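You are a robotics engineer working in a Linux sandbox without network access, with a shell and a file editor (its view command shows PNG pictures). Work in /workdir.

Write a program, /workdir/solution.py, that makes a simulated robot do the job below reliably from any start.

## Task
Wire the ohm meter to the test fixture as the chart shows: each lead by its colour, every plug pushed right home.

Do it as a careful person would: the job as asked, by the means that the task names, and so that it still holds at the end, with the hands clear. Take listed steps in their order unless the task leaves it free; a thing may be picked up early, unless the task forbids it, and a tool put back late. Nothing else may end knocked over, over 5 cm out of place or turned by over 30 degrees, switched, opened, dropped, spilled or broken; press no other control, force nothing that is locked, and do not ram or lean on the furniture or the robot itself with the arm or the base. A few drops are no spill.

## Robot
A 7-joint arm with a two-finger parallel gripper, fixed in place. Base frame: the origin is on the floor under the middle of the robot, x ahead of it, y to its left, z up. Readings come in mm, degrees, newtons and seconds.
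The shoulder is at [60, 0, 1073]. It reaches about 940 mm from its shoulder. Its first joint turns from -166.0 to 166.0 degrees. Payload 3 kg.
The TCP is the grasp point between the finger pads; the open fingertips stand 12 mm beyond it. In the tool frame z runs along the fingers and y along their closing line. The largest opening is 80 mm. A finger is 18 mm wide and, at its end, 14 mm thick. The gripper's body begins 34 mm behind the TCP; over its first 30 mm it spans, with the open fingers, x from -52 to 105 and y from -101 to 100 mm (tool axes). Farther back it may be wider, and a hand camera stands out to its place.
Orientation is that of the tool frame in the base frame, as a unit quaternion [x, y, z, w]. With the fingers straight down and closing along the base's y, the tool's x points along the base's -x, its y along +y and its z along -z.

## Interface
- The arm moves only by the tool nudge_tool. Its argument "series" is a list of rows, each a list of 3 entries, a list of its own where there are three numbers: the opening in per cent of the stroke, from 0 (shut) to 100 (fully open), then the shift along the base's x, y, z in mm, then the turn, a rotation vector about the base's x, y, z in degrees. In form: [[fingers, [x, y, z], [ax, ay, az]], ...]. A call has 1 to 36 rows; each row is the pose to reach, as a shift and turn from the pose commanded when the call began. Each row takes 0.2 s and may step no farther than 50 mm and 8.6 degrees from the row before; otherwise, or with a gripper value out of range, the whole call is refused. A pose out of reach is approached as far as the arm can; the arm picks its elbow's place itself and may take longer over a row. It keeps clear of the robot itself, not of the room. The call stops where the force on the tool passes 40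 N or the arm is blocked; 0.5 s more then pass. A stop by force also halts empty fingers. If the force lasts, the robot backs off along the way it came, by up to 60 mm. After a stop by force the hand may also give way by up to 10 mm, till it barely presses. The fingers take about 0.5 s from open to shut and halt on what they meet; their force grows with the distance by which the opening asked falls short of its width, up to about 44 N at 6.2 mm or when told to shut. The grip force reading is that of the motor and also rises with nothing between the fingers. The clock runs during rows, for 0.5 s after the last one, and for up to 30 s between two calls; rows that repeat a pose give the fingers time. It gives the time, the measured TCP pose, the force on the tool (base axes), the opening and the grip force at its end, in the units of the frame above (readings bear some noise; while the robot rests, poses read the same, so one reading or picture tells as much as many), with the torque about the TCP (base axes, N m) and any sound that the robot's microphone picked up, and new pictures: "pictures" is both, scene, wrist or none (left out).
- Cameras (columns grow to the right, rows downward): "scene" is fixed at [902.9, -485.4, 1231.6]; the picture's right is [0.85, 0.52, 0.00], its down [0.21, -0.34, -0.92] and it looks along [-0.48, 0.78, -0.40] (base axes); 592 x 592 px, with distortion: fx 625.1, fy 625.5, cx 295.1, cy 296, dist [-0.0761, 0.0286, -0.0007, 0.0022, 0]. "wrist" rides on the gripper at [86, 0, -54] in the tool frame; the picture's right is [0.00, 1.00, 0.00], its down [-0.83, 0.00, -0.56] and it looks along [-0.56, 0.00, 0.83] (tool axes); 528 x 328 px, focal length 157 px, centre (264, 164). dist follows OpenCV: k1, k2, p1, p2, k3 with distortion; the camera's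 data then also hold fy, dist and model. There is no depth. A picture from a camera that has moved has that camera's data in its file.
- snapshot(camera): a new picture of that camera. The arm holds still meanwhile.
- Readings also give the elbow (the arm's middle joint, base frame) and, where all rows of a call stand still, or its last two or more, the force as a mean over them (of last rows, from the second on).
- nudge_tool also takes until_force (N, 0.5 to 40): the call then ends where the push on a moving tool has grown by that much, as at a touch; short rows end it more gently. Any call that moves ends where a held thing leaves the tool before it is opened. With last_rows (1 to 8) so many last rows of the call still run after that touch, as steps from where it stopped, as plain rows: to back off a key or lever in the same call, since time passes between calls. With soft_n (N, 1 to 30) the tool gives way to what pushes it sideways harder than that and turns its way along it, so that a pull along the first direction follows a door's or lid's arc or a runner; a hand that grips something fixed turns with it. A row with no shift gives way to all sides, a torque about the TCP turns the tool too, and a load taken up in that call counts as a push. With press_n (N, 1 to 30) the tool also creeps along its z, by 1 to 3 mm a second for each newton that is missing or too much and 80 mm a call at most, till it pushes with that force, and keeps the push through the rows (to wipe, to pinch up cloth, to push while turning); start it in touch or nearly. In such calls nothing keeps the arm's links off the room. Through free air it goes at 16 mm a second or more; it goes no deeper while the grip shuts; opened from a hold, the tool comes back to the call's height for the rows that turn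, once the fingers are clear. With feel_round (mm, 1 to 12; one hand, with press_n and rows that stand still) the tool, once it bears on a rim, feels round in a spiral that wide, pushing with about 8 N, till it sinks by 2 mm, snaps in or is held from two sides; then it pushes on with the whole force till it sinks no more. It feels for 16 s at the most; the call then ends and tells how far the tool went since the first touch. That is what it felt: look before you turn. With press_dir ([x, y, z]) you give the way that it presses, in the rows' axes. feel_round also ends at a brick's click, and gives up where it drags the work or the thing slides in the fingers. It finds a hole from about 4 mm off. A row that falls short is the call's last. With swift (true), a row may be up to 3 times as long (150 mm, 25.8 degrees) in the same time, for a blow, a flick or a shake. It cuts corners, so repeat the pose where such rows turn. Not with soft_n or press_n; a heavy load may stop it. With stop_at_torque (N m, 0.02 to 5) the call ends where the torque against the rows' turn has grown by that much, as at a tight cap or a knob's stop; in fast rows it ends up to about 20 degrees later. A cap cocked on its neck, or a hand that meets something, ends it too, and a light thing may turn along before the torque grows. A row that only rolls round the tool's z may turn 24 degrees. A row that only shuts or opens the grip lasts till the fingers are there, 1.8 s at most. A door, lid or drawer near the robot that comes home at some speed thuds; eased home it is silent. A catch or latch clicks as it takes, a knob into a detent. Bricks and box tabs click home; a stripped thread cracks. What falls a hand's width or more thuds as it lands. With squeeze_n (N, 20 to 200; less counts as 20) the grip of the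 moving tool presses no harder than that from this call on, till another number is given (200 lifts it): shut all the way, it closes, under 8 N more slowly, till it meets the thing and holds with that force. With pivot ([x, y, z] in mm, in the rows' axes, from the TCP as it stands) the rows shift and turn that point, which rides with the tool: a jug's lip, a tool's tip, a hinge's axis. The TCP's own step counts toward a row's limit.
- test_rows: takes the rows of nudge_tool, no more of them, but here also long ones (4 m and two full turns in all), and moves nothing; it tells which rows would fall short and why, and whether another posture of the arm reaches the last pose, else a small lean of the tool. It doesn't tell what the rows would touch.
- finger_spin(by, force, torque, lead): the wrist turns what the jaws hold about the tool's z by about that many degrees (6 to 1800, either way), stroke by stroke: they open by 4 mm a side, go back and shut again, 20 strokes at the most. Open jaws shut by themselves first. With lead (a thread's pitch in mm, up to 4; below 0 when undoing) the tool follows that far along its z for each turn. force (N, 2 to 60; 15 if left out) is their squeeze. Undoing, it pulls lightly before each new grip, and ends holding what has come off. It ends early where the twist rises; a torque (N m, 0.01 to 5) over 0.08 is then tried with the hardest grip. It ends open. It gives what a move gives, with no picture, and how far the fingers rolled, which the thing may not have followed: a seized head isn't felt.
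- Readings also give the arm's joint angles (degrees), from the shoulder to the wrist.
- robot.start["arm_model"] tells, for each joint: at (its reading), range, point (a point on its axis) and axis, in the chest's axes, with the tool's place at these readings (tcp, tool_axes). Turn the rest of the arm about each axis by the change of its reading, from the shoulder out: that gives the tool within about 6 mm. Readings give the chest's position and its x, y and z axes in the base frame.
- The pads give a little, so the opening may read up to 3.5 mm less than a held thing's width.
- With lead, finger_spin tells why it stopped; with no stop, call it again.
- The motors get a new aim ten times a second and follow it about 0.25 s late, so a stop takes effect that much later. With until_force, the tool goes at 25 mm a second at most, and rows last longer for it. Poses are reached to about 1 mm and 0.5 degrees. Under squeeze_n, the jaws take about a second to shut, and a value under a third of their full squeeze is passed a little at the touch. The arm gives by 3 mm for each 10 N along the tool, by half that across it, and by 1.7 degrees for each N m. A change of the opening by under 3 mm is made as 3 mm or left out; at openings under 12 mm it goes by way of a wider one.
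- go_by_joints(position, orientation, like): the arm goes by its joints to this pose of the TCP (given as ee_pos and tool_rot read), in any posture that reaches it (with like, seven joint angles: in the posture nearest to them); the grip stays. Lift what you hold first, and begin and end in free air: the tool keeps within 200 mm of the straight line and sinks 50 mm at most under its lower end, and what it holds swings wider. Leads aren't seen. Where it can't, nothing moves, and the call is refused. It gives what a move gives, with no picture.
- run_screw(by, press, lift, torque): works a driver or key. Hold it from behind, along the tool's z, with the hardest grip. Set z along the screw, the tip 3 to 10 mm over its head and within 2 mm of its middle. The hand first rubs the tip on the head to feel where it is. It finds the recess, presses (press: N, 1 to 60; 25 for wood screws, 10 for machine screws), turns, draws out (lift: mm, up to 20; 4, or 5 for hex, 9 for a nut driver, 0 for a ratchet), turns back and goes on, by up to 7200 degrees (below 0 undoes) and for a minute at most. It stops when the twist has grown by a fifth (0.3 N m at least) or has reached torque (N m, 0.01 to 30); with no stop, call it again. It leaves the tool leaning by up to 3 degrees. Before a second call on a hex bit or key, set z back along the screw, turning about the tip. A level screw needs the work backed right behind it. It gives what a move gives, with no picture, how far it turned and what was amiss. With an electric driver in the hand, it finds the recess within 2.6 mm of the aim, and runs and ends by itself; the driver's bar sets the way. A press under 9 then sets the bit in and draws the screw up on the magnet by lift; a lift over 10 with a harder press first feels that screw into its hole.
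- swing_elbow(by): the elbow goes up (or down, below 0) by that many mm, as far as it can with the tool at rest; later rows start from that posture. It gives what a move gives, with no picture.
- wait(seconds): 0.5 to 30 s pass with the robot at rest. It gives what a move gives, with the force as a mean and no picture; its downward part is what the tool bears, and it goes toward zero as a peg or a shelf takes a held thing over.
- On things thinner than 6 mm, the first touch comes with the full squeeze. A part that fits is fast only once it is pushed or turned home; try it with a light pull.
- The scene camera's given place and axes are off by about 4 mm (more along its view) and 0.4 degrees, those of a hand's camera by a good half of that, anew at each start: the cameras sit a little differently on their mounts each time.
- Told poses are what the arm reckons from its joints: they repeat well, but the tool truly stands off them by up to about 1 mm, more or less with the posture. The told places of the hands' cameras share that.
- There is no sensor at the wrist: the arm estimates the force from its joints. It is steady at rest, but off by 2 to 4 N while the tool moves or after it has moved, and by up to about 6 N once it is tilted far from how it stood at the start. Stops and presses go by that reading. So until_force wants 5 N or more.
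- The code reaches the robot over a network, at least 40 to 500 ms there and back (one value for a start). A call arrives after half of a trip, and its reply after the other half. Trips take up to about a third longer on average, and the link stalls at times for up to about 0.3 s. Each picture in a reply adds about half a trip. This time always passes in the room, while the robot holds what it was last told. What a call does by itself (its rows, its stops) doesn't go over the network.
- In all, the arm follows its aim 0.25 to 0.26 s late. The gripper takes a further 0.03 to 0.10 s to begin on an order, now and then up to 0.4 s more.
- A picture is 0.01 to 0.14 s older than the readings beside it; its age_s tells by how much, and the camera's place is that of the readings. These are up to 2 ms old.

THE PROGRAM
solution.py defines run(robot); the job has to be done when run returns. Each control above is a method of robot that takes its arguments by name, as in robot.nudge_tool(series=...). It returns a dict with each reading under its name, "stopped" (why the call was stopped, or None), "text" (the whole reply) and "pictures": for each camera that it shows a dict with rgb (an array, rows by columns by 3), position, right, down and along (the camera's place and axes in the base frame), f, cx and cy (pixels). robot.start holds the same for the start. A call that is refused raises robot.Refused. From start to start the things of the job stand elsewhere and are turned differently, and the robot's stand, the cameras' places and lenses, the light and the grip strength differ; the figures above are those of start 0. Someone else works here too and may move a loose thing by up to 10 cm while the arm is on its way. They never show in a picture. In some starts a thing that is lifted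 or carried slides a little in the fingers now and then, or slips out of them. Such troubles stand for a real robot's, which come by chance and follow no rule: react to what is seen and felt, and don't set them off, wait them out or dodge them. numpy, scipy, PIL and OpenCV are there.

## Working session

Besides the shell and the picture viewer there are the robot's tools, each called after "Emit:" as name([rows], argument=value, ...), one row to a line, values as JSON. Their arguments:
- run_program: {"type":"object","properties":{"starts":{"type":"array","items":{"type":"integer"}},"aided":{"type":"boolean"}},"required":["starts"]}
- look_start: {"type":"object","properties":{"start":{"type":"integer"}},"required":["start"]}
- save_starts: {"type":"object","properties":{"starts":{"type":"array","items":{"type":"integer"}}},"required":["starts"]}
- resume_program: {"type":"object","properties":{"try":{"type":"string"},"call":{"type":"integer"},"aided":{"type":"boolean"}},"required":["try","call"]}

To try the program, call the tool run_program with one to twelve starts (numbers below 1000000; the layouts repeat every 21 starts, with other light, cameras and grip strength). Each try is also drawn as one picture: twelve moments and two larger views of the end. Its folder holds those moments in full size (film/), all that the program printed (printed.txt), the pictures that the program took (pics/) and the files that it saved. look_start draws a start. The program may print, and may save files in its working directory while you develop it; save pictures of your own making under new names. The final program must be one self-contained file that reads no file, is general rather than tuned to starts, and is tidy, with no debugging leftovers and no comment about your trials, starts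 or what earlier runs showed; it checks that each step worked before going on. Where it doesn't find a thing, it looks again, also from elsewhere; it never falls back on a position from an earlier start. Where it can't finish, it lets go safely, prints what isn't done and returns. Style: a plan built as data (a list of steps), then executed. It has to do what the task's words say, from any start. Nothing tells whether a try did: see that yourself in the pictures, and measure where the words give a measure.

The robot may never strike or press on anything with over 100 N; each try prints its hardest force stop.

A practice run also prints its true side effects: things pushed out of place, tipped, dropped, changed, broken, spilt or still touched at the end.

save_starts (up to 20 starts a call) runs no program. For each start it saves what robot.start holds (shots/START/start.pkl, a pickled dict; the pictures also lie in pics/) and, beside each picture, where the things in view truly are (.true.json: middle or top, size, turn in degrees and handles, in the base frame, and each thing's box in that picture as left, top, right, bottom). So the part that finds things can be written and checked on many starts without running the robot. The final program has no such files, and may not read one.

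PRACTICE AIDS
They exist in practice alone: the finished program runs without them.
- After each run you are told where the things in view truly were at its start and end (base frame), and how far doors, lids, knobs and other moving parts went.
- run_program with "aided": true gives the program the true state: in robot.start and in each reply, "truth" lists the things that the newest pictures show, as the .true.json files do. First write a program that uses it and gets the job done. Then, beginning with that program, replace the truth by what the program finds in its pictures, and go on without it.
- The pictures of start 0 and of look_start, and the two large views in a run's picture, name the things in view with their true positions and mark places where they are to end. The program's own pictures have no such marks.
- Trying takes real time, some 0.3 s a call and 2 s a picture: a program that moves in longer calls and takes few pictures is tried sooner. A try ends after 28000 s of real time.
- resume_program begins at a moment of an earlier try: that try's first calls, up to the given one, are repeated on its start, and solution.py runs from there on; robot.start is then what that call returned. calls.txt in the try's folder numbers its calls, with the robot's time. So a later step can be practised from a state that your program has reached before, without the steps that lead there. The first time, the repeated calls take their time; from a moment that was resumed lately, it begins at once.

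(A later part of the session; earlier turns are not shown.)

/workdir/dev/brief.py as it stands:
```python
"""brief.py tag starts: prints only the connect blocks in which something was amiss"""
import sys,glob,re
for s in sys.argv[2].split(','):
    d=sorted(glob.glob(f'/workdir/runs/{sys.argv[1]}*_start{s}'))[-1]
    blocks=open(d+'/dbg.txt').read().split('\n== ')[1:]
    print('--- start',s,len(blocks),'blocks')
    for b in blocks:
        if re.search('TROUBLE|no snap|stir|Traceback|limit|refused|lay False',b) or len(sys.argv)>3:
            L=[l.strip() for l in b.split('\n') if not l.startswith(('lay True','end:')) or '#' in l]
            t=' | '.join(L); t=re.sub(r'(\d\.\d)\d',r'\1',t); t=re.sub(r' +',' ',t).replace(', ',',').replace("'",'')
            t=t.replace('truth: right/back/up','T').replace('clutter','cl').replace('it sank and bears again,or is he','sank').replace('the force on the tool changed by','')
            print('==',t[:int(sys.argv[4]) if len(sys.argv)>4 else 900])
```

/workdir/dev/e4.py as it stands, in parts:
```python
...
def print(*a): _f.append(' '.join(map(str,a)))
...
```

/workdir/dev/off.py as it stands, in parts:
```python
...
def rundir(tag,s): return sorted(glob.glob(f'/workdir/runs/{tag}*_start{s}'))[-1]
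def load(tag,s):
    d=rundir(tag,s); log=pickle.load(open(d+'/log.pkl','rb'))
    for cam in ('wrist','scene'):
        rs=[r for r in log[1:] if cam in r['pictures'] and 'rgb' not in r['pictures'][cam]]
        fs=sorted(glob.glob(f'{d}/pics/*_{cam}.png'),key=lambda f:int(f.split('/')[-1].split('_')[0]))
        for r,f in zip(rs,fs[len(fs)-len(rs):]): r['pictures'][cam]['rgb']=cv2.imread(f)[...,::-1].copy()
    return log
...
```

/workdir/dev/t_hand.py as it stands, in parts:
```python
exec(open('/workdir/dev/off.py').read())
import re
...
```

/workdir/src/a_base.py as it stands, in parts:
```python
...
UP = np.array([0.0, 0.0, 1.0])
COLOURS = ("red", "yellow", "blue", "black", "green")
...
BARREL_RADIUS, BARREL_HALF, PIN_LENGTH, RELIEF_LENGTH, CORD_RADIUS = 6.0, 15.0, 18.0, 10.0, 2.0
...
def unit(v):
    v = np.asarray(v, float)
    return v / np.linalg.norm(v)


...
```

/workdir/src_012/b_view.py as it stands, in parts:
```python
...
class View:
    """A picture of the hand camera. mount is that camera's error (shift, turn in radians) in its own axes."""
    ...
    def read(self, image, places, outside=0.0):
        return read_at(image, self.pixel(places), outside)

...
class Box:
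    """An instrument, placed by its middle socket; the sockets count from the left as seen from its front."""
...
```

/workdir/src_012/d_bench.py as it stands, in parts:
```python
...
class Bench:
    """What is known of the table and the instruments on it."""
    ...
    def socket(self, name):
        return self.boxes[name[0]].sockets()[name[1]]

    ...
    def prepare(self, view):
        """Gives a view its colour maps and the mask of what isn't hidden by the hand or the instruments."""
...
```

Emit:
run_program(starts=[0,1,2,3,5,6,7,8,9,10,11,12], aided=true)

```text
start 0: the program ran to its end; ended at 932 s after 601 calls; force stops 1, the hardest at 40 N; side effects: none; picture: runs/013_start0/film.png
truly, at the start (base frame, mm): red lead middle [237.0, 451.0, 742.0]; red plug middle [384.0, 425.0, 746.0], turned -96.0 degrees; red plug middle [372.0, 387.0, 746.0], turned -102.0 degrees; yellow lead middle [526.0, 103.0, 742.0]; yellow plug middle [408.0, 195.0, 746.0], turned -150.0 degrees; yellow plug middle [437.0, 223.0, 746.0], turned -146.0 degrees; blue lead middle [719.0, 187.0, 742.0]; blue plug middle [686.0, 40.0, 746.0], turned 176.0 degrees; blue plug middle [648.0, 54.0, 746.0], turned -144.0 degrees; black lead middle [214.0, 353.0, 738.0]; black plug middle [359.0, 319.0, 746.0], turned 70.0 degrees; black plug middle [346.0, 282.0, 746.0], turned 70.0 degrees; green lead middle [578.0, 228.0, 742.0]; green plug middle [443.0, 292.0, 746.0], turned -139.0 degrees; green plug middle [465.0, 326.0, 746.0], turned 79.0 degrees; test fixture middle [627.0, 360.0, 777.0], turned -57.0 degrees
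truly, at the end (base frame, mm): red lead middle [455.0, 523.0, 832.0]; red plug middle [573.0, 373.0, 806.0], turned -155.0 degrees; red plug middle [355.0, 574.0, 806.0], turned -148.0 degrees; yellow lead middle [487.0, 539.0, 836.0]; yellow plug middle [552.0, 407.0, 806.0], turned 41.0 degrees; yellow plug middle [383.0, 546.0, 806.0], turned -78.0 degrees; blue lead middle [523.0, 450.0, 821.0]; blue plug middle [617.0, 306.0, 806.0], turned 42.0 degrees; blue plug middle [411.0, 518.0, 806.0], turned -76.0 degrees; black lead middle [526.0, 352.0, 812.0]; black plug middle [638.0, 273.0, 806.0], turned -178.0 degrees; black plug middle [440.0, 489.0, 806.0], turned 6.0 degrees; green lead middle [576.0, 450.0, 813.0]; green plug middle [595.0, 340.0, 806.0], turned 49.0 degrees; green plug middle [468.0, 461.0, 806.0], turned 9.0 degrees; ohm meter middle [438.0, 544.0, 767.0], turned -45.0 degrees
All ten plugs are home.

start 1: the program ran to its end; ended at 1129 s after 759 calls; force stops 0; side effects: none; picture: runs/013_start1/film.png
truly, at the start (base frame, mm): red lead middle [266.0, 556.0, 742.0]; red plug middle [380.0, 459.0, 746.0], turned -126.0 degrees; red plug middle [351.0, 432.0, 746.0], turned -133.0 degrees; yellow lead middle [516.0, 146.0, 744.0]; yellow plug middle [399.0, 243.0, 746.0], turned -118.0 degrees; yellow plug middle [428.0, 264.0, 746.0], turned -139.0 degrees; blue lead middle [755.0, 218.0, 742.0]; blue plug middle [682.0, 87.0, 746.0], turned 151.0 degrees; blue plug middle [650.0, 111.0, 746.0], turned 164.0 degrees; black lead middle [64.0, 527.0, 742.0]; black plug middle [199.0, 464.0, 746.0], turned 50.0 degrees; black plug middle [178.0, 430.0, 746.0], turned -8.0 degrees; green lead middle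 [462.0, 219.0, 743.0]; green plug middle [375.0, 345.0, 746.0], turned 26.0 degrees; green plug middle [416.0, 357.0, 746.0], turned 37.0 degrees; test fixture middle [555.0, 398.0, 777.0], turned -46.0 degrees
truly, at the end (base frame, mm): red lead middle [461.0, 555.0, 824.0]; red plug middle [500.0, 400.0, 806.0], turned 54.0 degrees; red plug middle [320.0, 610.0, 806.0], turned 17.0 degrees; yellow lead middle [461.0, 544.0, 827.0]; yellow plug middle [472.0, 428.0, 806.0], turned 7.0 degrees; yellow plug middle [348.0, 581.0, 806.0], turned 14.0 degrees; blue lead middle [486.0, 489.0, 830.0]; blue plug middle [376.0, 553.0, 806.0], turned 150.0 degrees; blue plug middle [556.0, 343.0, 806.0], turned 52.0 degrees; black lead middle [511.0, 379.0, 833.0]; black plug middle [584.0, 314.0, 807.0], turned 163.0 degrees; black plug middle [404.0, 525.0, 806.0], turned 26.0 degrees; green lead middle [395.0, 562.0, 818.0]; green plug middle [487.0, 521.0, 801.0], turned -62.0 degrees; test fixture middle [555.0, 398.0, 777.0], turned -46.0 degrees; ohm meter middle [403.0, 580.0, 767.0], turned -45.0 degrees
Not done: the green plug is not home in the meter; the green plug is not home in the fixture

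start 2: the program ran to its end; ended at 670 s after 439 calls; force stops 0; side effects: none; picture: runs/013_start2/film.png
truly, at the start (base frame, mm): red lead middle [208.0, 635.0, 742.0]; red plug middle [324.0, 542.0, 746.0], turned -125.0 degrees; red plug middle [296.0, 514.0, 746.0], turned -131.0 degrees; yellow lead middle [405.0, 282.0, 742.0]; yellow plug middle [288.0, 375.0, 746.0], turned -148.0 degrees; yellow plug middle [317.0, 403.0, 746.0], turned -145.0 degrees; blue lead middle [701.0, 250.0, 742.0]; blue plug middle [602.0, 137.0, 746.0], turned 139.0 degrees; blue plug middle [576.0, 167.0, 746.0], turned 152.0 degrees; black lead middle [109.0, 537.0, 741.0]; black plug middle [251.0, 489.0, 746.0], turned 63.0 degrees; black plug middle [233.0, 453.0, 746.0], turned 63.0 degrees; green lead middle [535.0, 387.0, 742.0]; green plug middle [392.0, 432.0, 746.0], turned -139.0 degrees; green plug middle [409.0, 468.0, 746.0], turned 77.0 degrees; ohm meter middle [368.0, 686.0, 767.0], turned -45.0 degrees
truly, at the end (base frame, mm): red lead middle [437.0, 646.0, 836.0]; red plug middle [284.0, 716.0, 806.0], turned 38.0 degrees; red plug middle [501.0, 517.0, 806.0], turned -58.0 degrees; yellow lead middle [448.0, 664.0, 830.0]; yellow plug middle [469.0, 541.0, 806.0], turned 50.0 degrees; yellow plug middle [312.0, 687.0, 806.0], turned 13.0 degrees; blue lead middle [490.0, 613.0, 845.0]; blue plug middle [565.0, 470.0, 806.0], turned 50.0 degrees; blue plug middle [341.0, 659.0, 806.0], turned 39.0 degrees; black lead middle [475.0, 525.0, 816.0]; black plug middle [598.0, 447.0, 809.0], turned 79.0 degrees; black plug middle [369.0, 631.0, 806.0], turned 33.0 degrees; green lead middle [540.0, 564.0, 832.0]; green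 plug middle [533.0, 493.0, 806.0], turned 84.0 degrees; green plug middle [397.0, 603.0, 806.0], turned 36.0 degrees; ohm meter middle [368.0, 686.0, 767.0], turned -45.0 degrees
All ten plugs are home.

start 3: the program ran to its end; ended at 940 s after 535 calls; force stops 0; side effects: none; picture: runs/013_start3/film.png
truly, at the start (base frame, mm): red lead middle [265.0, 606.0, 742.0]; red plug middle [388.0, 520.0, 746.0], turned -121.0 degrees; red plug middle [361.0, 491.0, 746.0], turned -127.0 degrees; yellow lead middle [400.0, 222.0, 730.0]; yellow plug middle [326.0, 351.0, 746.0], turned 18.0 degrees; yellow plug middle [364.0, 364.0, 746.0], turned 18.0 degrees; blue lead middle [712.0, 303.0, 742.0]; blue plug middle [704.0, 153.0, 746.0], turned 177.0 degrees; blue plug middle [664.0, 161.0, 746.0], turned -170.0 degrees; black lead middle [179.0, 545.0, 742.0]; black plug middle [304.0, 463.0, 746.0], turned 25.0 degrees; black plug middle [278.0, 433.0, 746.0], turned -118.0 degrees; green lead middle [520.0, 318.0, 742.0]; green plug middle [399.0, 407.0, 746.0], turned -158.0 degrees; green plug middle [427.0, 436.0, 746.0], turned 58.0 degrees
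truly, at the end (base frame, mm): red lead middle [462.0, 639.0, 820.0]; red plug middle [531.0, 488.0, 806.0], turned 38.0 degrees; red plug middle [320.0, 680.0, 806.0], turned 26.0 degrees; yellow lead middle [462.0, 646.0, 824.0]; yellow plug middle [348.0, 652.0, 806.0], turned -165.0 degrees; yellow plug middle [506.0, 519.0, 806.0], turned -137.0 degrees; blue lead middle [534.0, 544.0, 852.0]; blue plug middle [376.0, 624.0, 806.0], turned 20.0 degrees; blue plug middle [581.0, 425.0, 806.0], turned 43.0 degrees; black lead middle [477.0, 482.0, 816.0]; black plug middle [605.0, 393.0, 806.0], turned 9.0 degrees; black plug middle [404.0, 595.0, 806.0], turned 40.0 degrees; green lead middle [461.0, 553.0, 822.0]; green plug middle [556.0, 456.0, 806.0], turned 36.0 degrees; green plug middle [433.0, 567.0, 806.0], turned 96.0 degrees; ohm meter middle [403.0, 651.0, 767.0], turned -45.0 degrees
All ten plugs are home.

start 5: the program ran to its end; ended at 1091 s after 630 calls; force stops 0; side effects: none; picture: runs/013_start5/film.png
truly, at the start (base frame, mm): red lead middle [104.0, 708.0, 742.0]; red plug middle [213.0, 605.0, 746.0], turned -130.0 degrees; red plug middle [182.0, 580.0, 746.0], turned -136.0 degrees; yellow lead middle [357.0, 221.0, 741.0]; yellow plug middle [285.0, 353.0, 746.0], turned 21.0 degrees; yellow plug middle [322.0, 367.0, 746.0], turned 21.0 degrees; blue lead middle [556.0, 285.0, 742.0]; blue plug middle [477.0, 158.0, 746.0], turned 160.0 degrees; blue plug middle [446.0, 183.0, 746.0], turned -161.0 degrees; black lead middle [138.0, 570.0, 742.0]; black plug middle [223.0, 444.0, 746.0], turned -3.0 degrees; black plug middle [184.0, 432.0, 746.0], turned -156.0 degrees; green lead middle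 [413.0, 327.0, 742.0]; green plug middle [340.0, 458.0, 746.0], turned 138.0 degrees; green plug middle [378.0, 472.0, 746.0], turned 55.0 degrees; test fixture middle [487.0, 529.0, 777.0], turned -50.0 degrees
truly, at the end (base frame, mm): red lead middle [361.0, 668.0, 828.0]; red plug middle [213.0, 716.0, 806.0], turned 39.0 degrees; red plug middle [432.0, 535.0, 806.0], turned 54.0 degrees; yellow lead middle [319.0, 685.0, 844.0]; yellow plug middle [406.0, 566.0, 806.0], turned -132.0 degrees; yellow plug middle [242.0, 688.0, 806.0], turned 18.0 degrees; blue lead middle [412.0, 613.0, 839.0]; blue plug middle [270.0, 659.0, 806.0], turned 164.0 degrees; blue plug middle [483.0, 474.0, 806.0], turned 25.0 degrees; black lead middle [394.0, 530.0, 827.0]; black plug middle [509.0, 443.0, 806.0], turned 38.0 degrees; black plug middle [298.0, 631.0, 806.0], turned 52.0 degrees; green lead middle [370.0, 496.0, 802.0]; green plug middle [327.0, 602.0, 806.0], turned 86.0 degrees; green plug middle [457.0, 504.0, 806.0], turned 29.0 degrees; ohm meter middle [297.0, 686.0, 767.0], turned -45.0 degrees
All ten plugs are home.

start 6: the program ran to its end; ended at 1414 s after 762 calls; force stops 0; side effects: none; picture: runs/013_start6/film.png
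truly, at the start (base frame, mm): red lead middle [307.0, 599.0, 742.0]; red plug middle [457.0, 585.0, 746.0], turned -99.0 degrees; red plug middle [447.0, 546.0, 746.0], turned -87.0 degrees; yellow lead middle [565.0, 346.0, 742.0]; yellow plug middle [427.0, 410.0, 746.0], turned -132.0 degrees; yellow plug middle [452.0, 442.0, 746.0], turned 68.0 degrees; blue lead middle [732.0, 333.0, 743.0]; blue plug middle [708.0, 183.0, 746.0], turned 178.0 degrees; blue plug middle [673.0, 197.0, 746.0], turned 135.0 degrees; black lead middle [320.0, 658.0, 744.0]; black plug middle [369.0, 518.0, 746.0], turned -173.0 degrees; black plug middle [328.0, 507.0, 746.0], turned 39.0 degrees; green lead middle [637.0, 354.0, 743.0]; green plug middle [519.0, 442.0, 746.0], turned -128.0 degrees; green plug middle [538.0, 469.0, 746.0], turned -145.0 degrees
truly, at the end (base frame, mm): red lead middle [504.0, 698.0, 834.0]; red plug middle [595.0, 555.0, 806.0], turned 45.0 degrees; red plug middle [390.0, 751.0, 806.0], turned 5.0 degrees; yellow lead middle [475.0, 701.0, 838.0]; yellow plug middle [573.0, 588.0, 806.0], turned 31.0 degrees; yellow plug middle [418.0, 723.0, 806.0], turned -5.0 degrees; blue lead middle [579.0, 642.0, 820.0]; blue plug middle [641.0, 489.0, 806.0], turned 31.0 degrees; blue plug middle [447.0, 695.0, 806.0], turned 33.0 degrees; black lead middle [539.0, 543.0, 802.0]; black plug middle [663.0, 456.0, 806.0], turned -44.0 degrees; black plug middle [475.0, 666.0, 806.0], turned 36.0 degrees; green lead middle [625.0, 622.0, 842.0]; green plug middle [618.0, 522.0, 806.0], turned -154.0 degrees; green plug middle [503.0, 638.0, 806.0], turned -72.0 degrees; ohm meter middle [474.0, 721.0, 767.0], turned -45.0 degrees
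All ten plugs are home.

start 7: the program ran to its end; ended at 1777 s after 1104 calls; force stops 2, the hardest at 40 N; side effects: none; picture: runs/013_start7/film.png
truly, at the start (base frame, mm): red lead middle [139.0, 625.0, 742.0]; red plug middle [255.0, 530.0, 746.0], turned -125.0 degrees; red plug middle [226.0, 502.0, 746.0], turned -132.0 degrees; yellow lead middle [471.0, 264.0, 743.0]; yellow plug middle [328.0, 311.0, 746.0], turned -138.0 degrees; yellow plug middle [345.0, 344.0, 746.0], turned 10.0 degrees; blue lead middle [742.0, 193.0, 742.0]; blue plug middle [607.0, 128.0, 746.0], turned 116.0 degrees; blue plug middle [595.0, 166.0, 746.0], turned 129.0 degrees; black lead middle [170.0, 515.0, 742.0]; black plug middle [283.0, 418.0, 746.0], turned -13.0 degrees; black plug middle [254.0, 391.0, 746.0], turned -110.0 degrees; green lead middle [417.0, 348.0, 743.0]; green plug middle [307.0, 450.0, 746.0], turned 40.0 degrees; green plug middle [338.0, 475.0, 746.0], turned 40.0 degrees; ohm meter middle [332.0, 651.0, 767.0], turned -45.0 degrees
truly, at the end (base frame, mm): red lead middle [337.0, 625.0, 817.0]; red plug middle [242.0, 695.0, 806.0], turned -28.0 degrees; red plug middle [346.0, 454.0, 806.0], turned -9.0 degrees; yellow lead middle [252.0, 508.0, 790.0]; yellow plug middle [333.0, 498.0, 801.0], turned 152.0 degrees; yellow plug middle [297.0, 558.0, 750.0], turned -71.0 degrees; blue lead middle [677.0, 244.0, 745.0]; blue plug middle [629.0, 121.0, 746.0], turned -163.0 degrees; blue plug middle [527.0, 216.0, 746.0], turned 90.0 degrees; black lead middle [294.0, 482.0, 822.0]; black plug middle [398.0, 346.0, 807.0], turned 90.0 degrees; black plug middle [320.0, 604.0, 807.0], turned 37.0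 degrees; green lead middle [308.0, 513.0, 824.0]; green plug middle [363.0, 418.0, 807.0], turned -61.0 degrees; green plug middle [347.0, 574.0, 807.0], turned 30.0 degrees; test fixture middle [397.0, 435.0, 777.0], turned -64.0 degrees
Stopped: the arm was stopped on its way: the force on the tool passed its limit at 40 N (the readings are from after the stop); the commanded pose is now the measured one
Not done: the red plug is not home in the meter; the red plug is not home in the fixture; the yellow plug is not home in the meter; the yellow plug is not home in the fixture; the blue plug is not home in the meter; the blue plug is not home in the fixture; the black plug is not home in the meter; the black plug is not home in the fixture; the green plug is not home in the meter; the green plug is not home in the fixture

start 8: the program ran to its end; ended at 697 s after 479 calls; force stops 1, the hardest at 40 N; side effects: none; picture: runs/013_start8/film.png
truly, at the start (base frame, mm): red lead middle [223.0, 649.0, 742.0]; red plug middle [333.0, 548.0, 746.0], turned -129.0 degrees; red plug middle [302.0, 522.0, 746.0], turned -135.0 degrees; yellow lead middle [501.0, 231.0, 742.0]; yellow plug middle [368.0, 300.0, 746.0], turned -136.0 degrees; yellow plug middle [391.0, 332.0, 746.0], turned -133.0 degrees; blue lead middle [744.0, 339.0, 742.0]; blue plug middle [696.0, 197.0, 746.0], turned 170.0 degrees; blue plug middle [660.0, 215.0, 746.0], turned 164.0 degrees; black lead middle [242.0, 518.0, 742.0]; black plug middle [334.0, 400.0, 746.0], turned -24.0 degrees; black plug middle [300.0, 380.0, 746.0], turned -122.0 degrees; green lead middle [592.0, 317.0, 742.0]; green plug middle [477.0, 391.0, 746.0], turned -121.0 degrees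; green plug middle [490.0, 429.0, 746.0], turned 78.0 degrees; ohm meter middle [403.0, 651.0, 767.0], turned -45.0 degrees
truly, at the end (base frame, mm): red lead middle [407.0, 635.0, 834.0]; red plug middle [549.0, 505.0, 806.0], turned -130.0 degrees; red plug middle [320.0, 680.0, 806.0], turned -151.0 degrees; yellow lead middle [431.0, 657.0, 834.0]; yellow plug middle [520.0, 532.0, 806.0], turned 56.0 degrees; yellow plug middle [348.0, 652.0, 806.0], turned -29.0 degrees; blue lead middle [497.0, 558.0, 837.0]; blue plug middle [608.0, 451.0, 806.0], turned 44.0 degrees; blue plug middle [376.0, 624.0, 806.0], turned 21.0 degrees; black lead middle [555.0, 559.0, 830.0]; black plug middle [638.0, 424.0, 806.0], turned 61.0 degrees; black plug middle [405.0, 595.0, 806.0], turned 45.0 degrees; green lead middle [543.0, 584.0, 820.0]; green plug middle [433.0, 567.0, 806.0], turned 52.0 degrees; green plug middle [579.0, 478.0, 806.0], turned 53.0 degrees; ohm meter middle [403.0, 651.0, 767.0], turned -45.0 degrees
All ten plugs are home.

start 9: the program ran to its end; ended at 809 s after 531 calls; force stops 0; side effects: none; picture: runs/013_start9/film.png
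truly, at the start (base frame, mm): red lead middle [156.0, 529.0, 743.0]; red plug middle [306.0, 497.0, 746.0], turned -130.0 degrees; red plug middle [290.0, 476.0, 746.0], turned -110.0 degrees; yellow lead middle [425.0, 117.0, 724.0]; yellow plug middle [356.0, 246.0, 746.0], turned 15.0 degrees; yellow plug middle [395.0, 257.0, 746.0], turned 15.0 degrees; blue lead middle [772.0, 92.0, 742.0]; blue plug middle [630.0, 46.0, 746.0], turned 108.0 degrees; blue plug middle [623.0, 86.0, 746.0], turned 121.0 degrees; black lead middle [227.0, 491.0, 744.0]; black plug middle [304.0, 363.0, 746.0], turned -156.0 degrees; black plug middle [267.0, 347.0, 746.0], turned -154.0 degrees; green lead middle [507.0, 211.0, 742.0]; green plug middle [407.0, 323.0, 746.0], turned -170.0 degrees; green plug middle [440.0, 345.0, 746.0], turned 47.0 degrees
truly, at the end (base frame, mm): red lead middle [410.0, 499.0, 818.0]; red plug middle [531.0, 415.0, 806.0], turned 12.0 degrees; red plug middle [320.0, 610.0, 806.0], turned 46.0 degrees; yellow lead middle [471.0, 561.0, 819.0]; yellow plug middle [511.0, 449.0, 806.0], turned 125.0 degrees; yellow plug middle [348.0, 581.0, 806.0], turned 39.0 degrees; blue lead middle [479.0, 499.0, 842.0]; blue plug middle [376.0, 553.0, 806.0], turned 22.0 degrees; blue plug middle [571.0, 345.0, 806.0], turned 21.0 degrees; black lead middle [541.0, 429.0, 832.0]; black plug middle [591.0, 311.0, 806.0], turned 102.0 degrees; black plug middle [404.0, 525.0, 806.0], turned 29.0 degrees; green lead middle [542.0, 488.0, 817.0]; green plug middle [551.0, 380.0, 806.0], turned 22.0 degrees; green plug middle [433.0, 496.0, 806.0], turned 4.0 degrees; ohm meter middle [403.0, 580.0, 767.0], turned -45.0 degrees
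All ten plugs are home.

start 10: the program ran to its end; ended at 1536 s after 924 calls; force stops 1, the hardest at 40 N; side effects: none; picture: runs/013_start10/film.png
truly, at the start (base frame, mm): red lead middle [132.0, 724.0, 742.0]; red plug middle [265.0, 655.0, 746.0], turned -113.0 degrees; red plug middle [243.0, 623.0, 746.0], turned -119.0 degrees; yellow lead middle [404.0, 284.0, 734.0]; yellow plug middle [349.0, 421.0, 746.0], turned 7.0 degrees; yellow plug middle [387.0, 433.0, 746.0], turned 13.0 degrees; blue lead middle [733.0, 365.0, 742.0]; blue plug middle [671.0, 228.0, 746.0], turned 156.0 degrees; blue plug middle [637.0, 250.0, 746.0], turned 168.0 degrees; black lead middle [112.0, 630.0, 742.0]; black plug middle [238.0, 548.0, 746.0], turned 26.0 degrees; black plug middle [212.0, 518.0, 746.0], turned -118.0 degrees; green lead middle [386.0, 375.0, 744.0]; green plug middle [292.0, 493.0, 746.0], turned -150.0 degrees; green plug middle [327.0, 513.0, 746.0], turned -151.0 degrees; test fixture middle [591.0, 563.0, 777.0], turned -45.0 degrees
truly, at the end (base frame, mm): red lead middle [446.0, 620.0, 829.0]; red plug middle [320.0, 751.0, 806.0], turned 36.0 degrees; red plug middle [536.0, 565.0, 806.0], turned -75.0 degrees; yellow lead middle [454.0, 631.0, 835.0]; yellow plug middle [348.0, 723.0, 806.0], turned 23.0 degrees; yellow plug middle [508.0, 593.0, 806.0], turned -66.0 degrees; blue lead middle [496.0, 641.0, 819.0]; blue plug middle [592.0, 508.0, 806.0], turned 49.0 degrees; blue plug middle [376.0, 694.0, 806.0], turned 43.0 degrees; black lead middle [507.0, 577.0, 834.0]; black plug middle [620.0, 479.0, 806.0], turned 11.0 degrees; black plug middle [405.0, 666.0, 806.0], turned 44.0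 degrees; green lead middle [510.0, 587.0, 834.0]; green plug middle [433.0, 638.0, 806.0], turned 35.0 degrees; green plug middle [564.0, 536.0, 806.0], turned -20.0 degrees; ohm meter middle [403.0, 721.0, 767.0], turned -45.0 degrees
All ten plugs are home.

start 11: the program ran to its end; ended at 863 s after 513 calls; force stops 1, the hardest at 40 N; side effects: none; picture: runs/013_start11/film.png
truly, at the start (base frame, mm): red lead middle [270.0, 570.0, 742.0]; red plug middle [343.0, 439.0, 746.0], turned -147.0 degrees; red plug middle [306.0, 425.0, 746.0], turned -153.0 degrees; yellow lead middle [543.0, 183.0, 742.0]; yellow plug middle [401.0, 232.0, 746.0], turned -127.0 degrees; yellow plug middle [419.0, 268.0, 746.0], turned -126.0 degrees; blue lead middle [684.0, 163.0, 742.0]; blue plug middle [682.0, 13.0, 746.0], turned -157.0 degrees; blue plug middle [643.0, 18.0, 746.0], turned -94.0 degrees; black lead middle [230.0, 480.0, 742.0]; black plug middle [308.0, 352.0, 746.0], turned -31.0 degrees; black plug middle [272.0, 336.0, 746.0], turned -128.0 degrees; green lead middle [459.0, 239.0, 746.0]; green plug middle [370.0, 357.0, 746.0], turned 66.0 degrees; green plug middle [405.0, 377.0, 746.0], turned 33.0 degrees
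truly, at the end (base frame, mm): red lead middle [496.0, 520.0, 873.0]; red plug middle [581.0, 389.0, 806.0], turned -174.0 degrees; red plug middle [355.0, 574.0, 806.0], turned -138.0 degrees; yellow lead middle [507.0, 535.0, 827.0]; yellow plug middle [383.0, 546.0, 806.0], turned 110.0 degrees; yellow plug middle [549.0, 413.0, 806.0], turned 64.0 degrees; blue lead middle [539.0, 474.0, 848.0]; blue plug middle [645.0, 341.0, 806.0], turned 63.0 degrees; blue plug middle [412.0, 518.0, 806.0], turned -123.0 degrees; black lead middle [592.0, 451.0, 852.0]; black plug middle [677.0, 317.0, 806.0], turned 88.0 degrees; black plug middle [440.0, 489.0, 806.0], turned 43.0 degrees; green lead middle [609.0, 454.0, 838.0]; green plug middle [613.0, 365.0, 806.0], turned 118.0 degrees; green plug middle [468.0, 461.0, 806.0], turned 56.0 degrees; ohm meter middle [438.0, 544.0, 767.0], turned -45.0 degrees
All ten plugs are home.

start 12: the program ran to its end; ended at 1135 s after 770 calls; force stops 0; side effects: none; picture: runs/013_start12/film.png
truly, at the start (base frame, mm): red lead middle [254.0, 744.0, 742.0]; red plug middle [334.0, 615.0, 746.0], turned -157.0 degrees; red plug middle [295.0, 605.0, 746.0], turned -163.0 degrees; yellow lead middle [539.0, 270.0, 742.0]; yellow plug middle [432.0, 371.0, 746.0], turned -140.0 degrees; yellow plug middle [461.0, 399.0, 746.0], turned -139.0 degrees; blue lead middle [795.0, 225.0, 742.0]; blue plug middle [654.0, 174.0, 746.0], turned 117.0 degrees; blue plug middle [645.0, 213.0, 746.0], turned 151.0 degrees; black lead middle [210.0, 563.0, 742.0]; black plug middle [340.0, 487.0, 746.0], turned 28.0 degrees; black plug middle [315.0, 456.0, 746.0], turned -115.0 degrees; green lead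 middle [532.0, 403.0, 742.0]; green plug middle [410.0, 490.0, 746.0], turned -157.0 degrees; green plug middle [437.0, 519.0, 746.0], turned 60.0 degrees; test fixture middle [580.0, 530.0, 777.0], turned -50.0 degrees
truly, at the end (base frame, mm): red lead middle [360.0, 838.0, 793.0]; red plug middle [319.0, 751.0, 806.0], turned -127.0 degrees; red plug middle [267.0, 751.0, 746.0], turned 1.0 degrees; yellow lead middle [476.0, 692.0, 823.0]; yellow plug middle [348.0, 723.0, 806.0], turned 102.0 degrees; yellow plug middle [499.0, 567.0, 806.0], turned 37.0 degrees; blue lead middle [510.0, 626.0, 843.0]; blue plug middle [376.0, 694.0, 806.0], turned 165.0 degrees; blue plug middle [576.0, 475.0, 806.0], turned 36.0 degrees; black lead middle [550.0, 577.0, 835.0]; black plug middle [602.0, 444.0, 806.0], turned 51.0 degrees; black plug middle [404.0, 666.0, 806.0], turned 51.0 degrees; green lead middle [564.0, 608.0, 824.0]; green plug middle [433.0, 638.0, 806.0], turned 113.0 degrees; green plug middle [551.0, 506.0, 806.0], turned 36.0 degrees; test fixture middle [580.0, 530.0, 777.0], turned -50.0 degrees
Not done: the red plug is not home in the fixture
```

```bash
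cd /workdir && for s in 0 1 2 3 5 6 7 8 9 10 11 12; do echo -n "$s: "; grep -h '^H ' runs/013_start$s/dbg.txt | awk '{printf "%s/%s ", $3, $4}' | sed 's/0\./\./g; s/0\//\//g; s/\/T-0//g; s/\/T0//g' ; echo; done; cat runs/013_start*/dbg.txt | grep TROUBLE | sed -E 's/(red|green|blue|black|yellow)/X/; s/#.*//' | cut -c1-80 | sort | uniq -c | sort -rn
```

```text
0: .2 -.6 -.4 -.2 -.4 -.6 4.4 .2 .0 .4 -.4 -.8 -.4 -1.0 -.8 -.8 .4 -3.6 .4 1.0 .4 -.4 -.2 .2 -.2 None 
1: .2 -.4 .6 -.4 .4 2.8 3.2 -.2 -.2 .4/T1 -.6 -.6 .2 .4 .0 .0 None/T? .2 .2 -.2 .6 None/T? .4 .0 .6 .0 None/T? .4 1.0 .2 .2/T1 None/T? .2 .8 3.4 .0/T1 None/T? .2 .2 -.8 -.6/T1 None/T? -.8 -.6 -.8 -.8 None/T? .0 .4 -.4 -.4/T1 None/T? .0 .2 .0 -.2 None/T? -.2 .4 -.6 -.4/T1 None/T? 
2: -.8 .0 -.6 .0 .4 -.2/T3 -.2 -.4 -.8 -.6 -.6 -.4 -.8 -1.0 -.8 -.2 .2 -.2 1.2/T3 .0 .0 1.0 4.0 .8/T3 .0 
3: -.2 -.6 .0 .0 None .0 5.0 .2 -.8 -.4 -.6 -.8 -.8 -1.0 None -.8 -.8 -.4 -1.0 -1.0 -1.0 -.2 .0 .6 .4 .2 
5: -.8 .0 -.2 -.8 -1.0 .2 5.8 -1.0 -.4 .0 -.8 -.4 -.6 -.8 -.6 -.8 -3.2 1.0 -.2 .2 -.4 .4 .6 -.8 .0 3.2 
6: -.2 .2 .2 -.4 -.2 .2 .0 .0 .0 .0 .8 .8 -.2 .6 .6 .4 .4 .4 .8 .8 
7: -.6 -.2 .0 -.2 -.6 -1.2 6.8/T3 -.6 
8: -.2 -.8 -.6 -.2 -.4 .4 -.4 -.8 -.2 -.6 -.4 -.4 -.4 -.8 -.8 .2 -.2 -.4 -.2 -.2 
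9: -1.0 .6 .6 -.6 -.4 .6 .6 -3.6 .8 -1.0 -1.2 -1.2 -1.4 -1.4 -1.6 -.8 -.6 .0 .4 .0 
10: -1.0 -1.0 -.8 -.6 -1.0 .0 -1.0 -.2 -.8 None/T? -1.0 -.8 -.8 -.4 None/T? -.2 -.4 .2 -1.6 -1.2 -.4 -.2 -.4 -.6 -.6 -.2 4.8 -.2 .0 .0 .2 .0 .0 -.4 -.2 
11: -.8 .2 -.6 -.4 .0 -.8 .0 -.4 -.6 .2 -.4 -.2 -.4 -.6 -.4 .2 1.0 .2 .4 .2 .6 1.2 .4 .4 .4 .2 .4 .6 .6 .4 
12: -.4 -.6 -.4 -.6 -1.0 .2 .0 -.8 -.6 -.4 -.4 -.6 -.4 -.2 None/T? -.2 -.4 .0 -.4 -.4 -.6 -.6 -.8 -.4 None/T? -.4 -.4 .0 -.4 -.2 -.4 -.4 -.2 -.6 None/T? -.4 -.2 .2 -.4 
     35 TROUBLE the X plug sits badly in the fingers
     19 TROUBLE the X plug's pin did not find the socket
     16 TROUBLE the X cord can't be taken anywhere
     16 TROUBLE no free X plug is to be seen
     11 TROUBLE the fingers did not get the X plug squarely
     11 TROUBLE the fingers did not come down round the X plug
      5 TROUBLE the X plug is not where it was
      4 TROUBLE there is no room to take a X plug
      3 TROUBLE the X plug did not go home in the fixture
      1 TROUBLE the X plug slipped out of the fingers
```

```bash
cd /workdir && sed -i "s/|refused|lay False//; s/not l.startswith(('lay True','end:'))/not l.startswith(('lay True','end:','refused'))/" dev/brief.py && python3 dev/brief.py 013 1,12 | cut -c1-620
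```

```text
--- start 1 31 blocks
== yellow 195 #30 | found [(u123 d147 e67 h101,0.0),(u127 d103 e111 h85,0.0)] [((0,0,0),61),((40.0,-14,0),23)] #31 | close u126 d104 e109 h85 0.0 moved 1.8 | take (40.0,-14,0) cl 1.8 high 1.3 width 10.9 #32 | slide 0.9 T(ax1 tilt-4) | carry (fixture,0) 12 wound 0.0 #33 | slide 1.1 T(ax1 tilt5) | enter 0.5 [-5.1,2. ,-3.1] | TROUBLE the yellow plugs pin did not find the socket
== yellow 230 #34 | found [(u129 d159 e55 h145,0.0),(u125 d108 e105 h76,0.0)] [((40.0,0,0),4),((40.0,0,0),19)] #35 | close u129 d159 e54 h145 0.0 moved 0.6 | take (40.0,0,0) cl 3.4 high 1.3 width 10.9 #36 | slide 0.7 T(ax2 tilt-6) | carry (fixture,0) 12 wound 0.0 #37 | slide 0.9 T(ax1 tilt7) | enter 0.4 [-4.8,1. ,-3.8] | TROUBLE the yellow plugs pin did not find the socket
== yellow 283 #43 | found [(u73 d90 e123 h172,0.0)] [((0,0,0),54)] #44 | close u72 d90 e124 h172 0.0 moved 0.9 | take (0,0,0) cl 30.3 high 1.2 width 10.8 | spot [-36.,-24.,0.] 0 11.5 | take (40.0,0.0,0.0) cl 0.0 high 1.2 width 10.9 #45 | slide None T(ax-21 tilt-4) | TROUBLE the yellow plug sits badly in the fingers
== green 518 #81 #82 #83 #84 #85 | TROUBLE no free green plug is to be seen
== green 543 #86 #87 #88 | TROUBLE the green cord cant be taken anywhere
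== green 554 #89 #90 #91 #92 #93 | TROUBLE no free green plug is to be seen
== green 578 #94 #95 #96 | TROUBLE the green cord cant be taken anywhere
== green 589 #97 #98 #99 #100 #101 | TROUBLE no free green plug is to be seen
== green 612 #102 #103 #104 | TROUBLE the green cord cant be taken anywhere
== green 635 #107 #108 #109 #110 #111 | TROUBLE no free green plug is to be seen
== green 659 #112 #113 #114 | TROUBLE the green cord cant be taken anywhere
== green 670 #115 #116 #117 #118 #119 | TROUBLE no free green plug is to be seen
== green 694 #120 #121 #122 | TROUBLE the green cord cant be taken anywhere
== green 705 #123 #124 #125 #126 #127 | TROUBLE no free green plug is to be seen
== green 727 #128 #129 #130 | TROUBLE the green cord cant be taken anywhere
--- start 12 38 blocks
== red 120 #21 | found [(u-127 d86 e149 h-120,0.0),(u-107 d51 e184 h-120,0.0)] [((0,0,12),50),((0,0,12),56)] #22 | close u-106 d54 e181 h-121 0.0 moved 2.3 | take (0,0,12) cl 0.0 high 0.6 width 10.4 | spot [ 0.,-36.,0.] 75 40.1 | take (40.0,0.0,0.0) cl 0.0 high 10.8 | TROUBLE the fingers did not come down round the red plug
== red 142 #23 #24 #25 #26 #27 | TROUBLE no free red plug is to be seen
== red 349 #59 #60 #61 #62 #63 | TROUBLE no free red plug is to be seen
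== red 368 #64 #65 #66 #67 | cord u-249 d157 e78 h120 (0,0,0) 0.0 lumps 2 hanging 178.5 width 2.8 #68 | found [(u-147 d52 e183 h-93,0.0)] [((0,-36,12),68)] #69 | close u-145 d54 e181 h-93 0.0 moved 2.5 | take (0,-36,12) cl 0.3 high 5.6 width 0.0 | TROUBLE the fingers did not get the red plug squarely
== red 417 #70 | found [(u-139 d59 e175 h-87,0.0)] [((0,-36,12),68)] #71 | close u-140 d61 e174 h-86 0.0 moved 1.6 | take (0,-36,12) cl 0.0 high 5.4 width 0.0 | TROUBLE the fingers did not get the red plug squarely
== red 495 #82 #83 #84 | found [(u-269 d32 e226 h-154,0.0)] [((0,0,12),65)] #85 | close u-268 d32 e224 h-154 0.0 moved 2.5 #86 | close u-268 d32 e223 h-154 0.0 moved 1.3 | take (0,36,16) cl 0.1 high 2.0 width 0.0 | TROUBLE the fingers did not get the red plug squarely
== red 520 #87 | found [(u-266 d28 e230 h-142,0.0)] [((0,36,16),78)] #88 | close u-264 d27 e226 h-142 0.0 moved 4.2 | take (0,36,16) cl 15.0 high 2.2 width 0.0 | TROUBLE the fingers did not get the red plug squarely
== red 535 #89 | found [(u-263 d25 e232 h-133,0.0)] [((0,24,16),80)] #90 | close u-261 d24 e228 h-134 0.0 moved 4.0 | take (0,24,16) cl 32.9 high 3.9 width 0.0 | TROUBLE the fingers did not get the red plug squarely
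== red 550 #91 #92 #93 | TROUBLE the red cord cant be taken anywhere
== red 562 #94 | found [(u-263 d25 e232 h-134,0.0)] [((0,24,16),79)] #95 | close u-261 d23 e228 h-134 0.0 moved 4.1 | take (0,24,16) cl 27.5 high 3.8 width 0.0 | TROUBLE the fingers did not get the red plug squarely
== red 581 #96 | found [(u-261 d23 e230 h-132,0.0)] [((0,24,16),79)] #97 | close u-259 d22 e227 h-133 0.0 moved 4.0 | take (0,24,16) cl 22.5 high 3.7 width 0.0 | TROUBLE the fingers did not get the red plug squarely
== red 606 #100 | found [(u-259 d22 e229 h-131,0.0)] [((0,24,16),81)] #101 | close u-257 d21 e226 h-132 0.0 moved 3.6 | take (0,36,16) cl 31.6 high 2.3 width 0.0 | TROUBLE the fingers did not get the red plug squarely
== red 623 #102 | found [(u-258 d19 e232 h-129,0.0)] [((0,36,16),102)] #103 | close u-256 d18 e229 h-131 0.0 moved 4.2 | take (0,36,16) cl 2.6 high 2.1 width 0.0 | TROUBLE the fingers did not get the red plug squarely
== red 640 #104 | found [(u-255 d17 e235 h-129,0.0)] [] | TROUBLE there is no room to take a red plug
== red 645 #105 #106 #107 | TROUBLE the red cord cant be taken anywhere
== red 656 #108 | found [(u-254 d16 e235 h-129,0.0)] [] | TROUBLE there is no room to take a red plug
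== red 664 #109 #110 #111 | TROUBLE the red cord cant be taken anywhere
== red 686 #114 | found [(u-255 d17 e235 h-129,0.0)] [((0,36,16),152)] #115 | close u-253 d15 e232 h-132 0.0 moved 4.0 | take (0,36,16) cl 0.0 high 2.5 width 0.0 | TROUBLE the fingers did not get the red plug squarely
== red 704 #116 | found [(u-250 d11 e234 h-133,0.0)] [] | TROUBLE there is no room to take a red plug
== red 709 #117 #118 #119 | TROUBLE the red cord cant be taken anywhere
== red 720 #120 #121 #122 | TROUBLE the red cord cant be taken anywhere
== red 736 #123 | found [(u-250 d12 e235 h-133,0.0)] [] | TROUBLE there is no room to take a red plug
== red 744 #124 #125 #126 | TROUBLE the red cord cant be taken anywhere
```

```bash
cd /workdir && cat >> dev/off.py <<'EOF'
def bench_of(tag,s):
    st=pickle.load(open(rundir(tag,s)+'/states.pkl','rb')); s=st[max(st)]
    b=Bench({n:Box(*x) for n,x in s['boxes'].items()}); b.grey,b.edge,b.inward=s['grey'],s['edge'],s['inward']
    b.mount,b.wiring=s['mount'],s['wiring']; b.colour={k:c for c,v in s['wiring'].items() for k in v}
    return b
def events(tag,s,pattern):
    """(picture number, match) for each log line that matches"""
    import re
    n=0
    for line in open(rundir(tag,s)+'/dbg.txt'):
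        m=re.match(pattern,line.strip())
        if m: yield n,m
        p=re.findall(r'#(\d+)',line)
        if p: n=int(p[-1])
def sheet_of(tiles,cols,name='view/a.png'):
    while len(tiles)%cols: tiles.append(tiles[0]*0)
    cv2.imwrite('/workdir/'+name,np.vstack([np.hstack(tiles[i:i+cols]) for i in range(0,len(tiles),cols)])[...,::-1])
EOF
cat > dev/t_stand.py <<'EOF'
exec(open('/workdir/dev/off.py').read())
data=[]
for s in [0,1,2,3,5,6,7,8,9,10,11,12]:
    log=load('013',s); b=bench_of('013',s)
    for n,m in events('013',s,r'H (\w)(\d) (\S+) T(\S+)'):
        sock=({'m':'meter','f':'fixture'}[m[1]],int(m[2])); r=log[n]
        data.append((s,n,sock,b.colour[sock],None if m[3]=='None' else float(m[3]),None if m[4]=='?' else float(m[4])))
pickle.dump(data,open('dev/stand.pkl','wb'))
tiles=[]
for s,n,sock,c,h,T in data:
    if T is None or (h is not None and abs(h-T+0.3)<1.6): continue
    log=load('013',s); b=bench_of('013',s); v=View(log[n],b.mount); p=b.socket(sock)
    side=unit(np.cross(p-v.place,UP)); toward=np.cross(side,UP)
    hs=np.arange(46,-8,-0.2); ls=np.arange(-13,13,0.2)
    P=p+hs[:,None,None]*UP+ls[None,:,None]*side+np.sqrt(np.clip(36-ls**2,0,None))[None,:,None]*toward
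    im=(np.clip(v.read(v.rgb,P),0,1)*255).astype(np.uint8).copy()
    for q in (0,30): im[int((46-q)/0.2),::6]=(255,0,255)
    cv2.putText(im,f'{s}:{n} {h} T{T:.0f}',(0,266),0,0.4,(0,255,255)); tiles.append(im)
sheet_of(tiles,10)
EOF
python3 dev/t_stand.py
```

```text
(no output)
```

View /workdir/view/a.png

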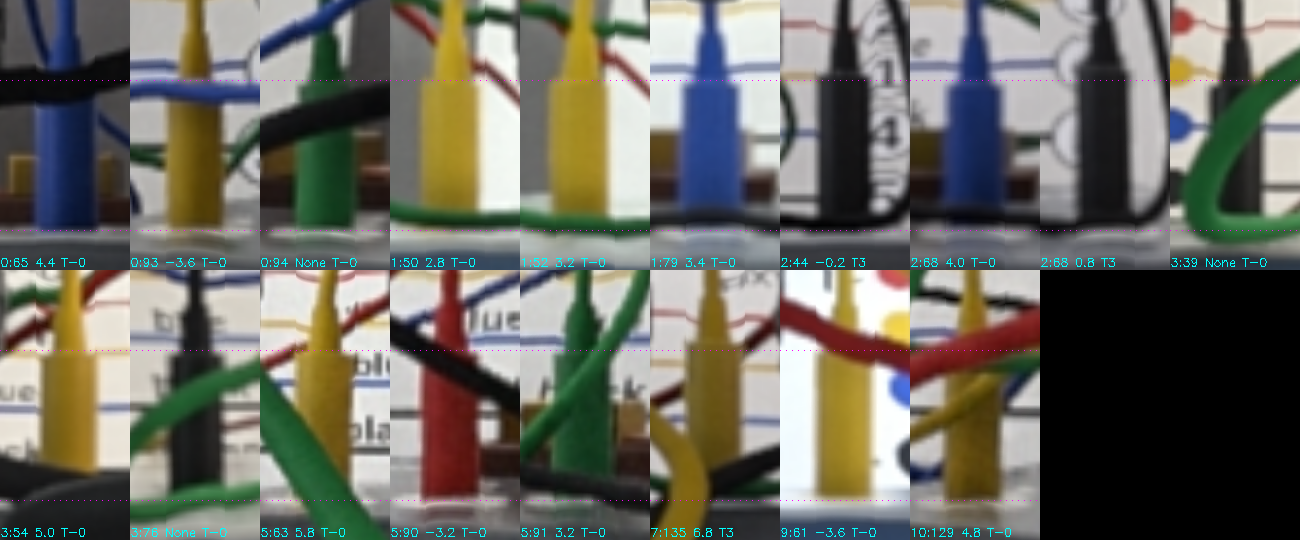

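```bash
cd /workdir && cat > dev/t_stand2.py <<'EOF'
exec(open('/workdir/dev/off.py').read())
HEIGHTS=np.arange(-4,19.01,0.2)
def standing_evidence(view, socket, colour):
    side, levels = unit(np.cross(socket - view.place, UP)), np.arange(-6, 53, 0.2)
    middle = (levels > 8) & (levels < 27)
    def face(across):
        bulge = np.sqrt(np.clip(BARREL_RADIUS ** 2 - np.square(across), 0, None))
        return socket + levels[:, None, None] * UP + np.outer(across, side) + np.outer(bulge, np.cross(side, UP))
    own = view.tints[colour]
    others = cv2.dilate(np.maximum.reduce([view.tints[c] for c in COLOURS if c != colour]), np.ones((3, 3)))
    shift = side * max(np.arange(-3, 3.1, 0.25), key=lambda s: view.read(own, face([-4.8, 4.8, -7.2, 7.2])[middle] + s * side).mean(0) @ [1, 1, -1, -1])
    places = face([-5.0, 5.0, -4.5, 4.5, -3.5, 3.5, -2.0, 2.0]) + shift
    covered = view.read(own, places[middle, 4:]) > 0.4
    if covered.mean() < 0.25:
        return None
    image = view.read(np.log(view.rgb + 0.1), places)
    paint = np.median(image[middle][covered.mean(1) >= min(0.75,covered.mean(1).max())], 0)
    like = np.clip(1 - np.linalg.norm(image - paint, axis=-1) / K, -1, 1)
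    crossed = np.maximum(view.read(others, places), np.tile(view.read(own, face([-8.5, 8.5]) + shift), 4))
    like = np.where(like > 0, like * np.clip(1.5 - 2.5 * np.tile(view.read(own, face([-8.5, 8.5]) + shift), 4), 0, 1), like * np.clip(1.5 - 2.5 * view.read(others, places), 0, 1))
    like *= view.read(view.open, places)
    foot, shoulder = -0.2 * np.cumsum(like[:, 4:].mean(1)), 0.2 * np.cumsum(like[:, :4].mean(1))
    score = np.interp(HEIGHTS, levels, foot) + np.interp(HEIGHTS + 2 * BARREL_HALF, levels, shoulder)
    return score - score.max()
data=pickle.load(open('dev/stand.pkl','rb'))
import os
if not os.path.exists('dev/stand_views.pkl'):
    V={}
    for s in sorted({d[0] for d in data}):
        log=load('013',s); b=bench_of('013',s)
        for d in data:
            if d[0]==s and (s,d[1]) not in V:
                v=b.prepare(View(log[d[1]],b.mount)); v.rgb=v.rgb.astype(np.float16); v.tints={c:t.astype(np.float16) for c,t in v.tints.items()}; v.busy=v.table=v.usable=None; V[s,d[1]]=v.__dict__
        V[s]={k:b.socket(k) for k in b.colour}
    pickle.dump(V,open('dev/stand_views.pkl','wb'))
V=pickle.load(open('dev/stand_views.pkl','rb'))
for K in (0.35,0.5):
  R=[]
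  for s,n,sock,c,h,T in data:
    v=View.__new__(View); v.__dict__=dict(V[s,n]); v.rgb=v.rgb.astype(np.float32); v.tints={k:t.astype(np.float32) for k,t in v.tints.items()}
    e=standing_evidence(v,V[s][sock],c)
    if e is None:
        if T is not None: print('none',s,n,sock)
        continue
    if T is None: print('ghost',s,n,sock); continue
    ok=HEIGHTS[e>-0.4]; R.append((s,n,T,ok.min(),HEIGHTS[e.argmax()],ok.max()))
  R=np.array(R); z=R[R[:,2]<2]
  print(K,'lo/best/hi pct',np.percentile(z[:,3:],[2,50,98],axis=0).T.tolist().__repr__()[:0],np.percentile(z[:,3:],[2,50,98],axis=0).T.ravel())
  print(' | '.join('%d:%d T%d %.1f %.1f %.1f'%tuple(r) for r in R if r[2]>2 or r[4]>1.2 or r[4]<-2 or r[5]>2.2))
EOF
python3 dev/t_stand2.py; grep -h -B1 'T3' runs/013_start{2,7}/dbg.txt | grep push; cat runs/013_start*/dbg.txt | grep '^push' | awk '{print int($2+20.5)-20, $4}' | sort -n | uniq -c | tr '\n' ';'
```

```text
0.35 lo/best/hi pct  [-2.8 -1.   0.5 -1.5  0.   1.4 -0.9  0.8  3.8]
0:65 T0 -0.4 0.2 2.8 | 0:94 T0 -0.2 0.6 3.2 | 1:50 T0 -0.4 4.4 6.0 | 1:52 T0 -1.4 0.0 3.8 | 1:59 T0 -0.2 0.4 4.0 | 1:74 T0 -0.4 0.2 2.2 | 1:75 T0 0.4 1.0 2.2 | 1:75 T0 -0.2 0.6 3.8 | 1:76 T0 0.2 0.8 2.6 | 1:76 T0 -0.2 0.4 3.2 | 1:76 T0 0.4 1.0 4.4 | 1:78 T0 -0.8 1.2 2.0 | 1:78 T0 0.6 1.4 2.2 | 1:105 T0 -0.4 0.4 2.2 | 1:105 T0 -1.2 -0.4 2.4 | 1:106 T0 0.2 1.2 2.0 | 1:131 T0 0.4 1.0 2.4 | 2:44 T3 -0.4 0.2 1.6 | 2:67 T0 -0.6 0.6 2.6 | 2:67 T3 1.0 2.0 2.6 | 2:68 T0 0.6 1.4 2.4 | 2:68 T3 0.8 2.0 3.0 | 3:39 T0 -4.0 -3.6 -2.8 | 3:76 T0 -0.6 0.2 2.2 | 3:76 T0 -3.6 -2.6 -1.8 | 3:77 T0 -0.6 -0.2 2.2 | 3:77 T0 -0.2 3.6 6.0 | 3:77 T0 -2.2 -1.0 2.2 | 5:88 T0 -0.6 0.4 4.4 | 5:90 T0 0.6 1.4 2.2 | 5:91 T0 0.2 1.0 3.8 | 5:91 T0 0.6 1.2 2.0 | 6:117 T0 0.4 1.2 2.0 | 6:118 T0 0.4 1.2 3.8 | 6:118 T0 0.4 1.2 1.6 |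 7:135 T3 0.0 0.8 1.4 | 8:72 T0 -0.8 0.6 3.6 | 9:61 T0 0.2 0.8 3.2 | 10:90 T0 -4.0 -4.0 -2.0 | 10:90 T0 -0.8 0.2 2.6 | 10:108 T0 -2.0 3.0 3.8 | 11:76 T0 0.8 1.4 2.6 | 11:77 T0 0.4 1.2 2.2 | 11:77 T0 0.8 1.4 2.6 | 12:113 T0 -0.4 0.8 3.2 | 12:127 T0 -0.2 0.6 2.2 | 12:128 T0 -0.4 1.0 4.2
0.5 lo/best/hi pct  [-2.4 -1.   0.4 -1.5  0.   1.2 -0.7  0.8  3.2]
1:50 T0 1.6 4.4 6.2 | 1:52 T0 1.0 3.4 5.0 | 1:54 T0 -0.2 0.4 2.4 | 1:75 T0 0.4 1.4 3.2 | 1:76 T0 0.2 1.4 3.4 | 1:76 T0 -0.2 0.4 2.8 | 1:76 T0 0.4 0.8 2.6 | 1:77 T0 0.4 1.2 2.4 | 1:78 T0 0.4 1.2 1.8 | 1:78 T0 -0.6 0.0 2.2 | 1:105 T0 -0.4 1.2 2.8 | 1:131 T0 0.4 1.4 3.2 | 2:44 T3 -0.4 0.4 1.6 | 2:67 T3 0.8 2.2 3.0 | 2:68 T0 0.4 1.2 2.2 | 2:68 T3 0.8 2.0 3.0 | 3:39 T0 -4.0 -3.6 -2.6 | 3:76 T0 -0.6 0.8 2.4 | 3:76 T0 -3.0 -2.2 -1.4 | 3:77 T0 -0.6 0.2 2.2 | 3:77 T0 -0.6 0.4 2.8 | 3:77 T0 -1.8 1.2 2.4 | 5:88 T0 -1.0 0.0 3.2 | 6:118 T0 0.4 1.0 2.2 | 6:118 T0 0.4 1.2 3.0 | 7:135 T3 0.2 1.0 1.6 | 8:72 T0 -0.8 0.4 2.8 | 10:90 T0 -4.0 -2.2 -1.4 | 10:108 T0 -2.2 -1.6 3.6 | 11:75 T0 -0.2 0.6 2.2 | 11:76 T0 0.4 1.2 2.2 | 11:77 T0 0.6 1.2 2.4 | 12:98 T0 -0.4 0.8 2.6 | 12:112 T0 -0.4 0.8 2.6 | 12:113 T0 -0.4 0.6 3.0 | 12:127 T0 -0.2 1.0 3.2 | 12:128 T0 -0.6 0.2 3.2
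push -3.17 24.40 no snap #44
push -2.09 10.80 no snap #135
      7 -3 SNAP;      1 -3 no;      4 -2 SNAP;      1 -2 no;     21 -1 SNAP;     79 0 SNAP;      9 1 SNAP;      3 2 no;      1 3 no;      1 5 no;      1 6 no;      2 7 no;      1 9 no;      1 12 no;
```

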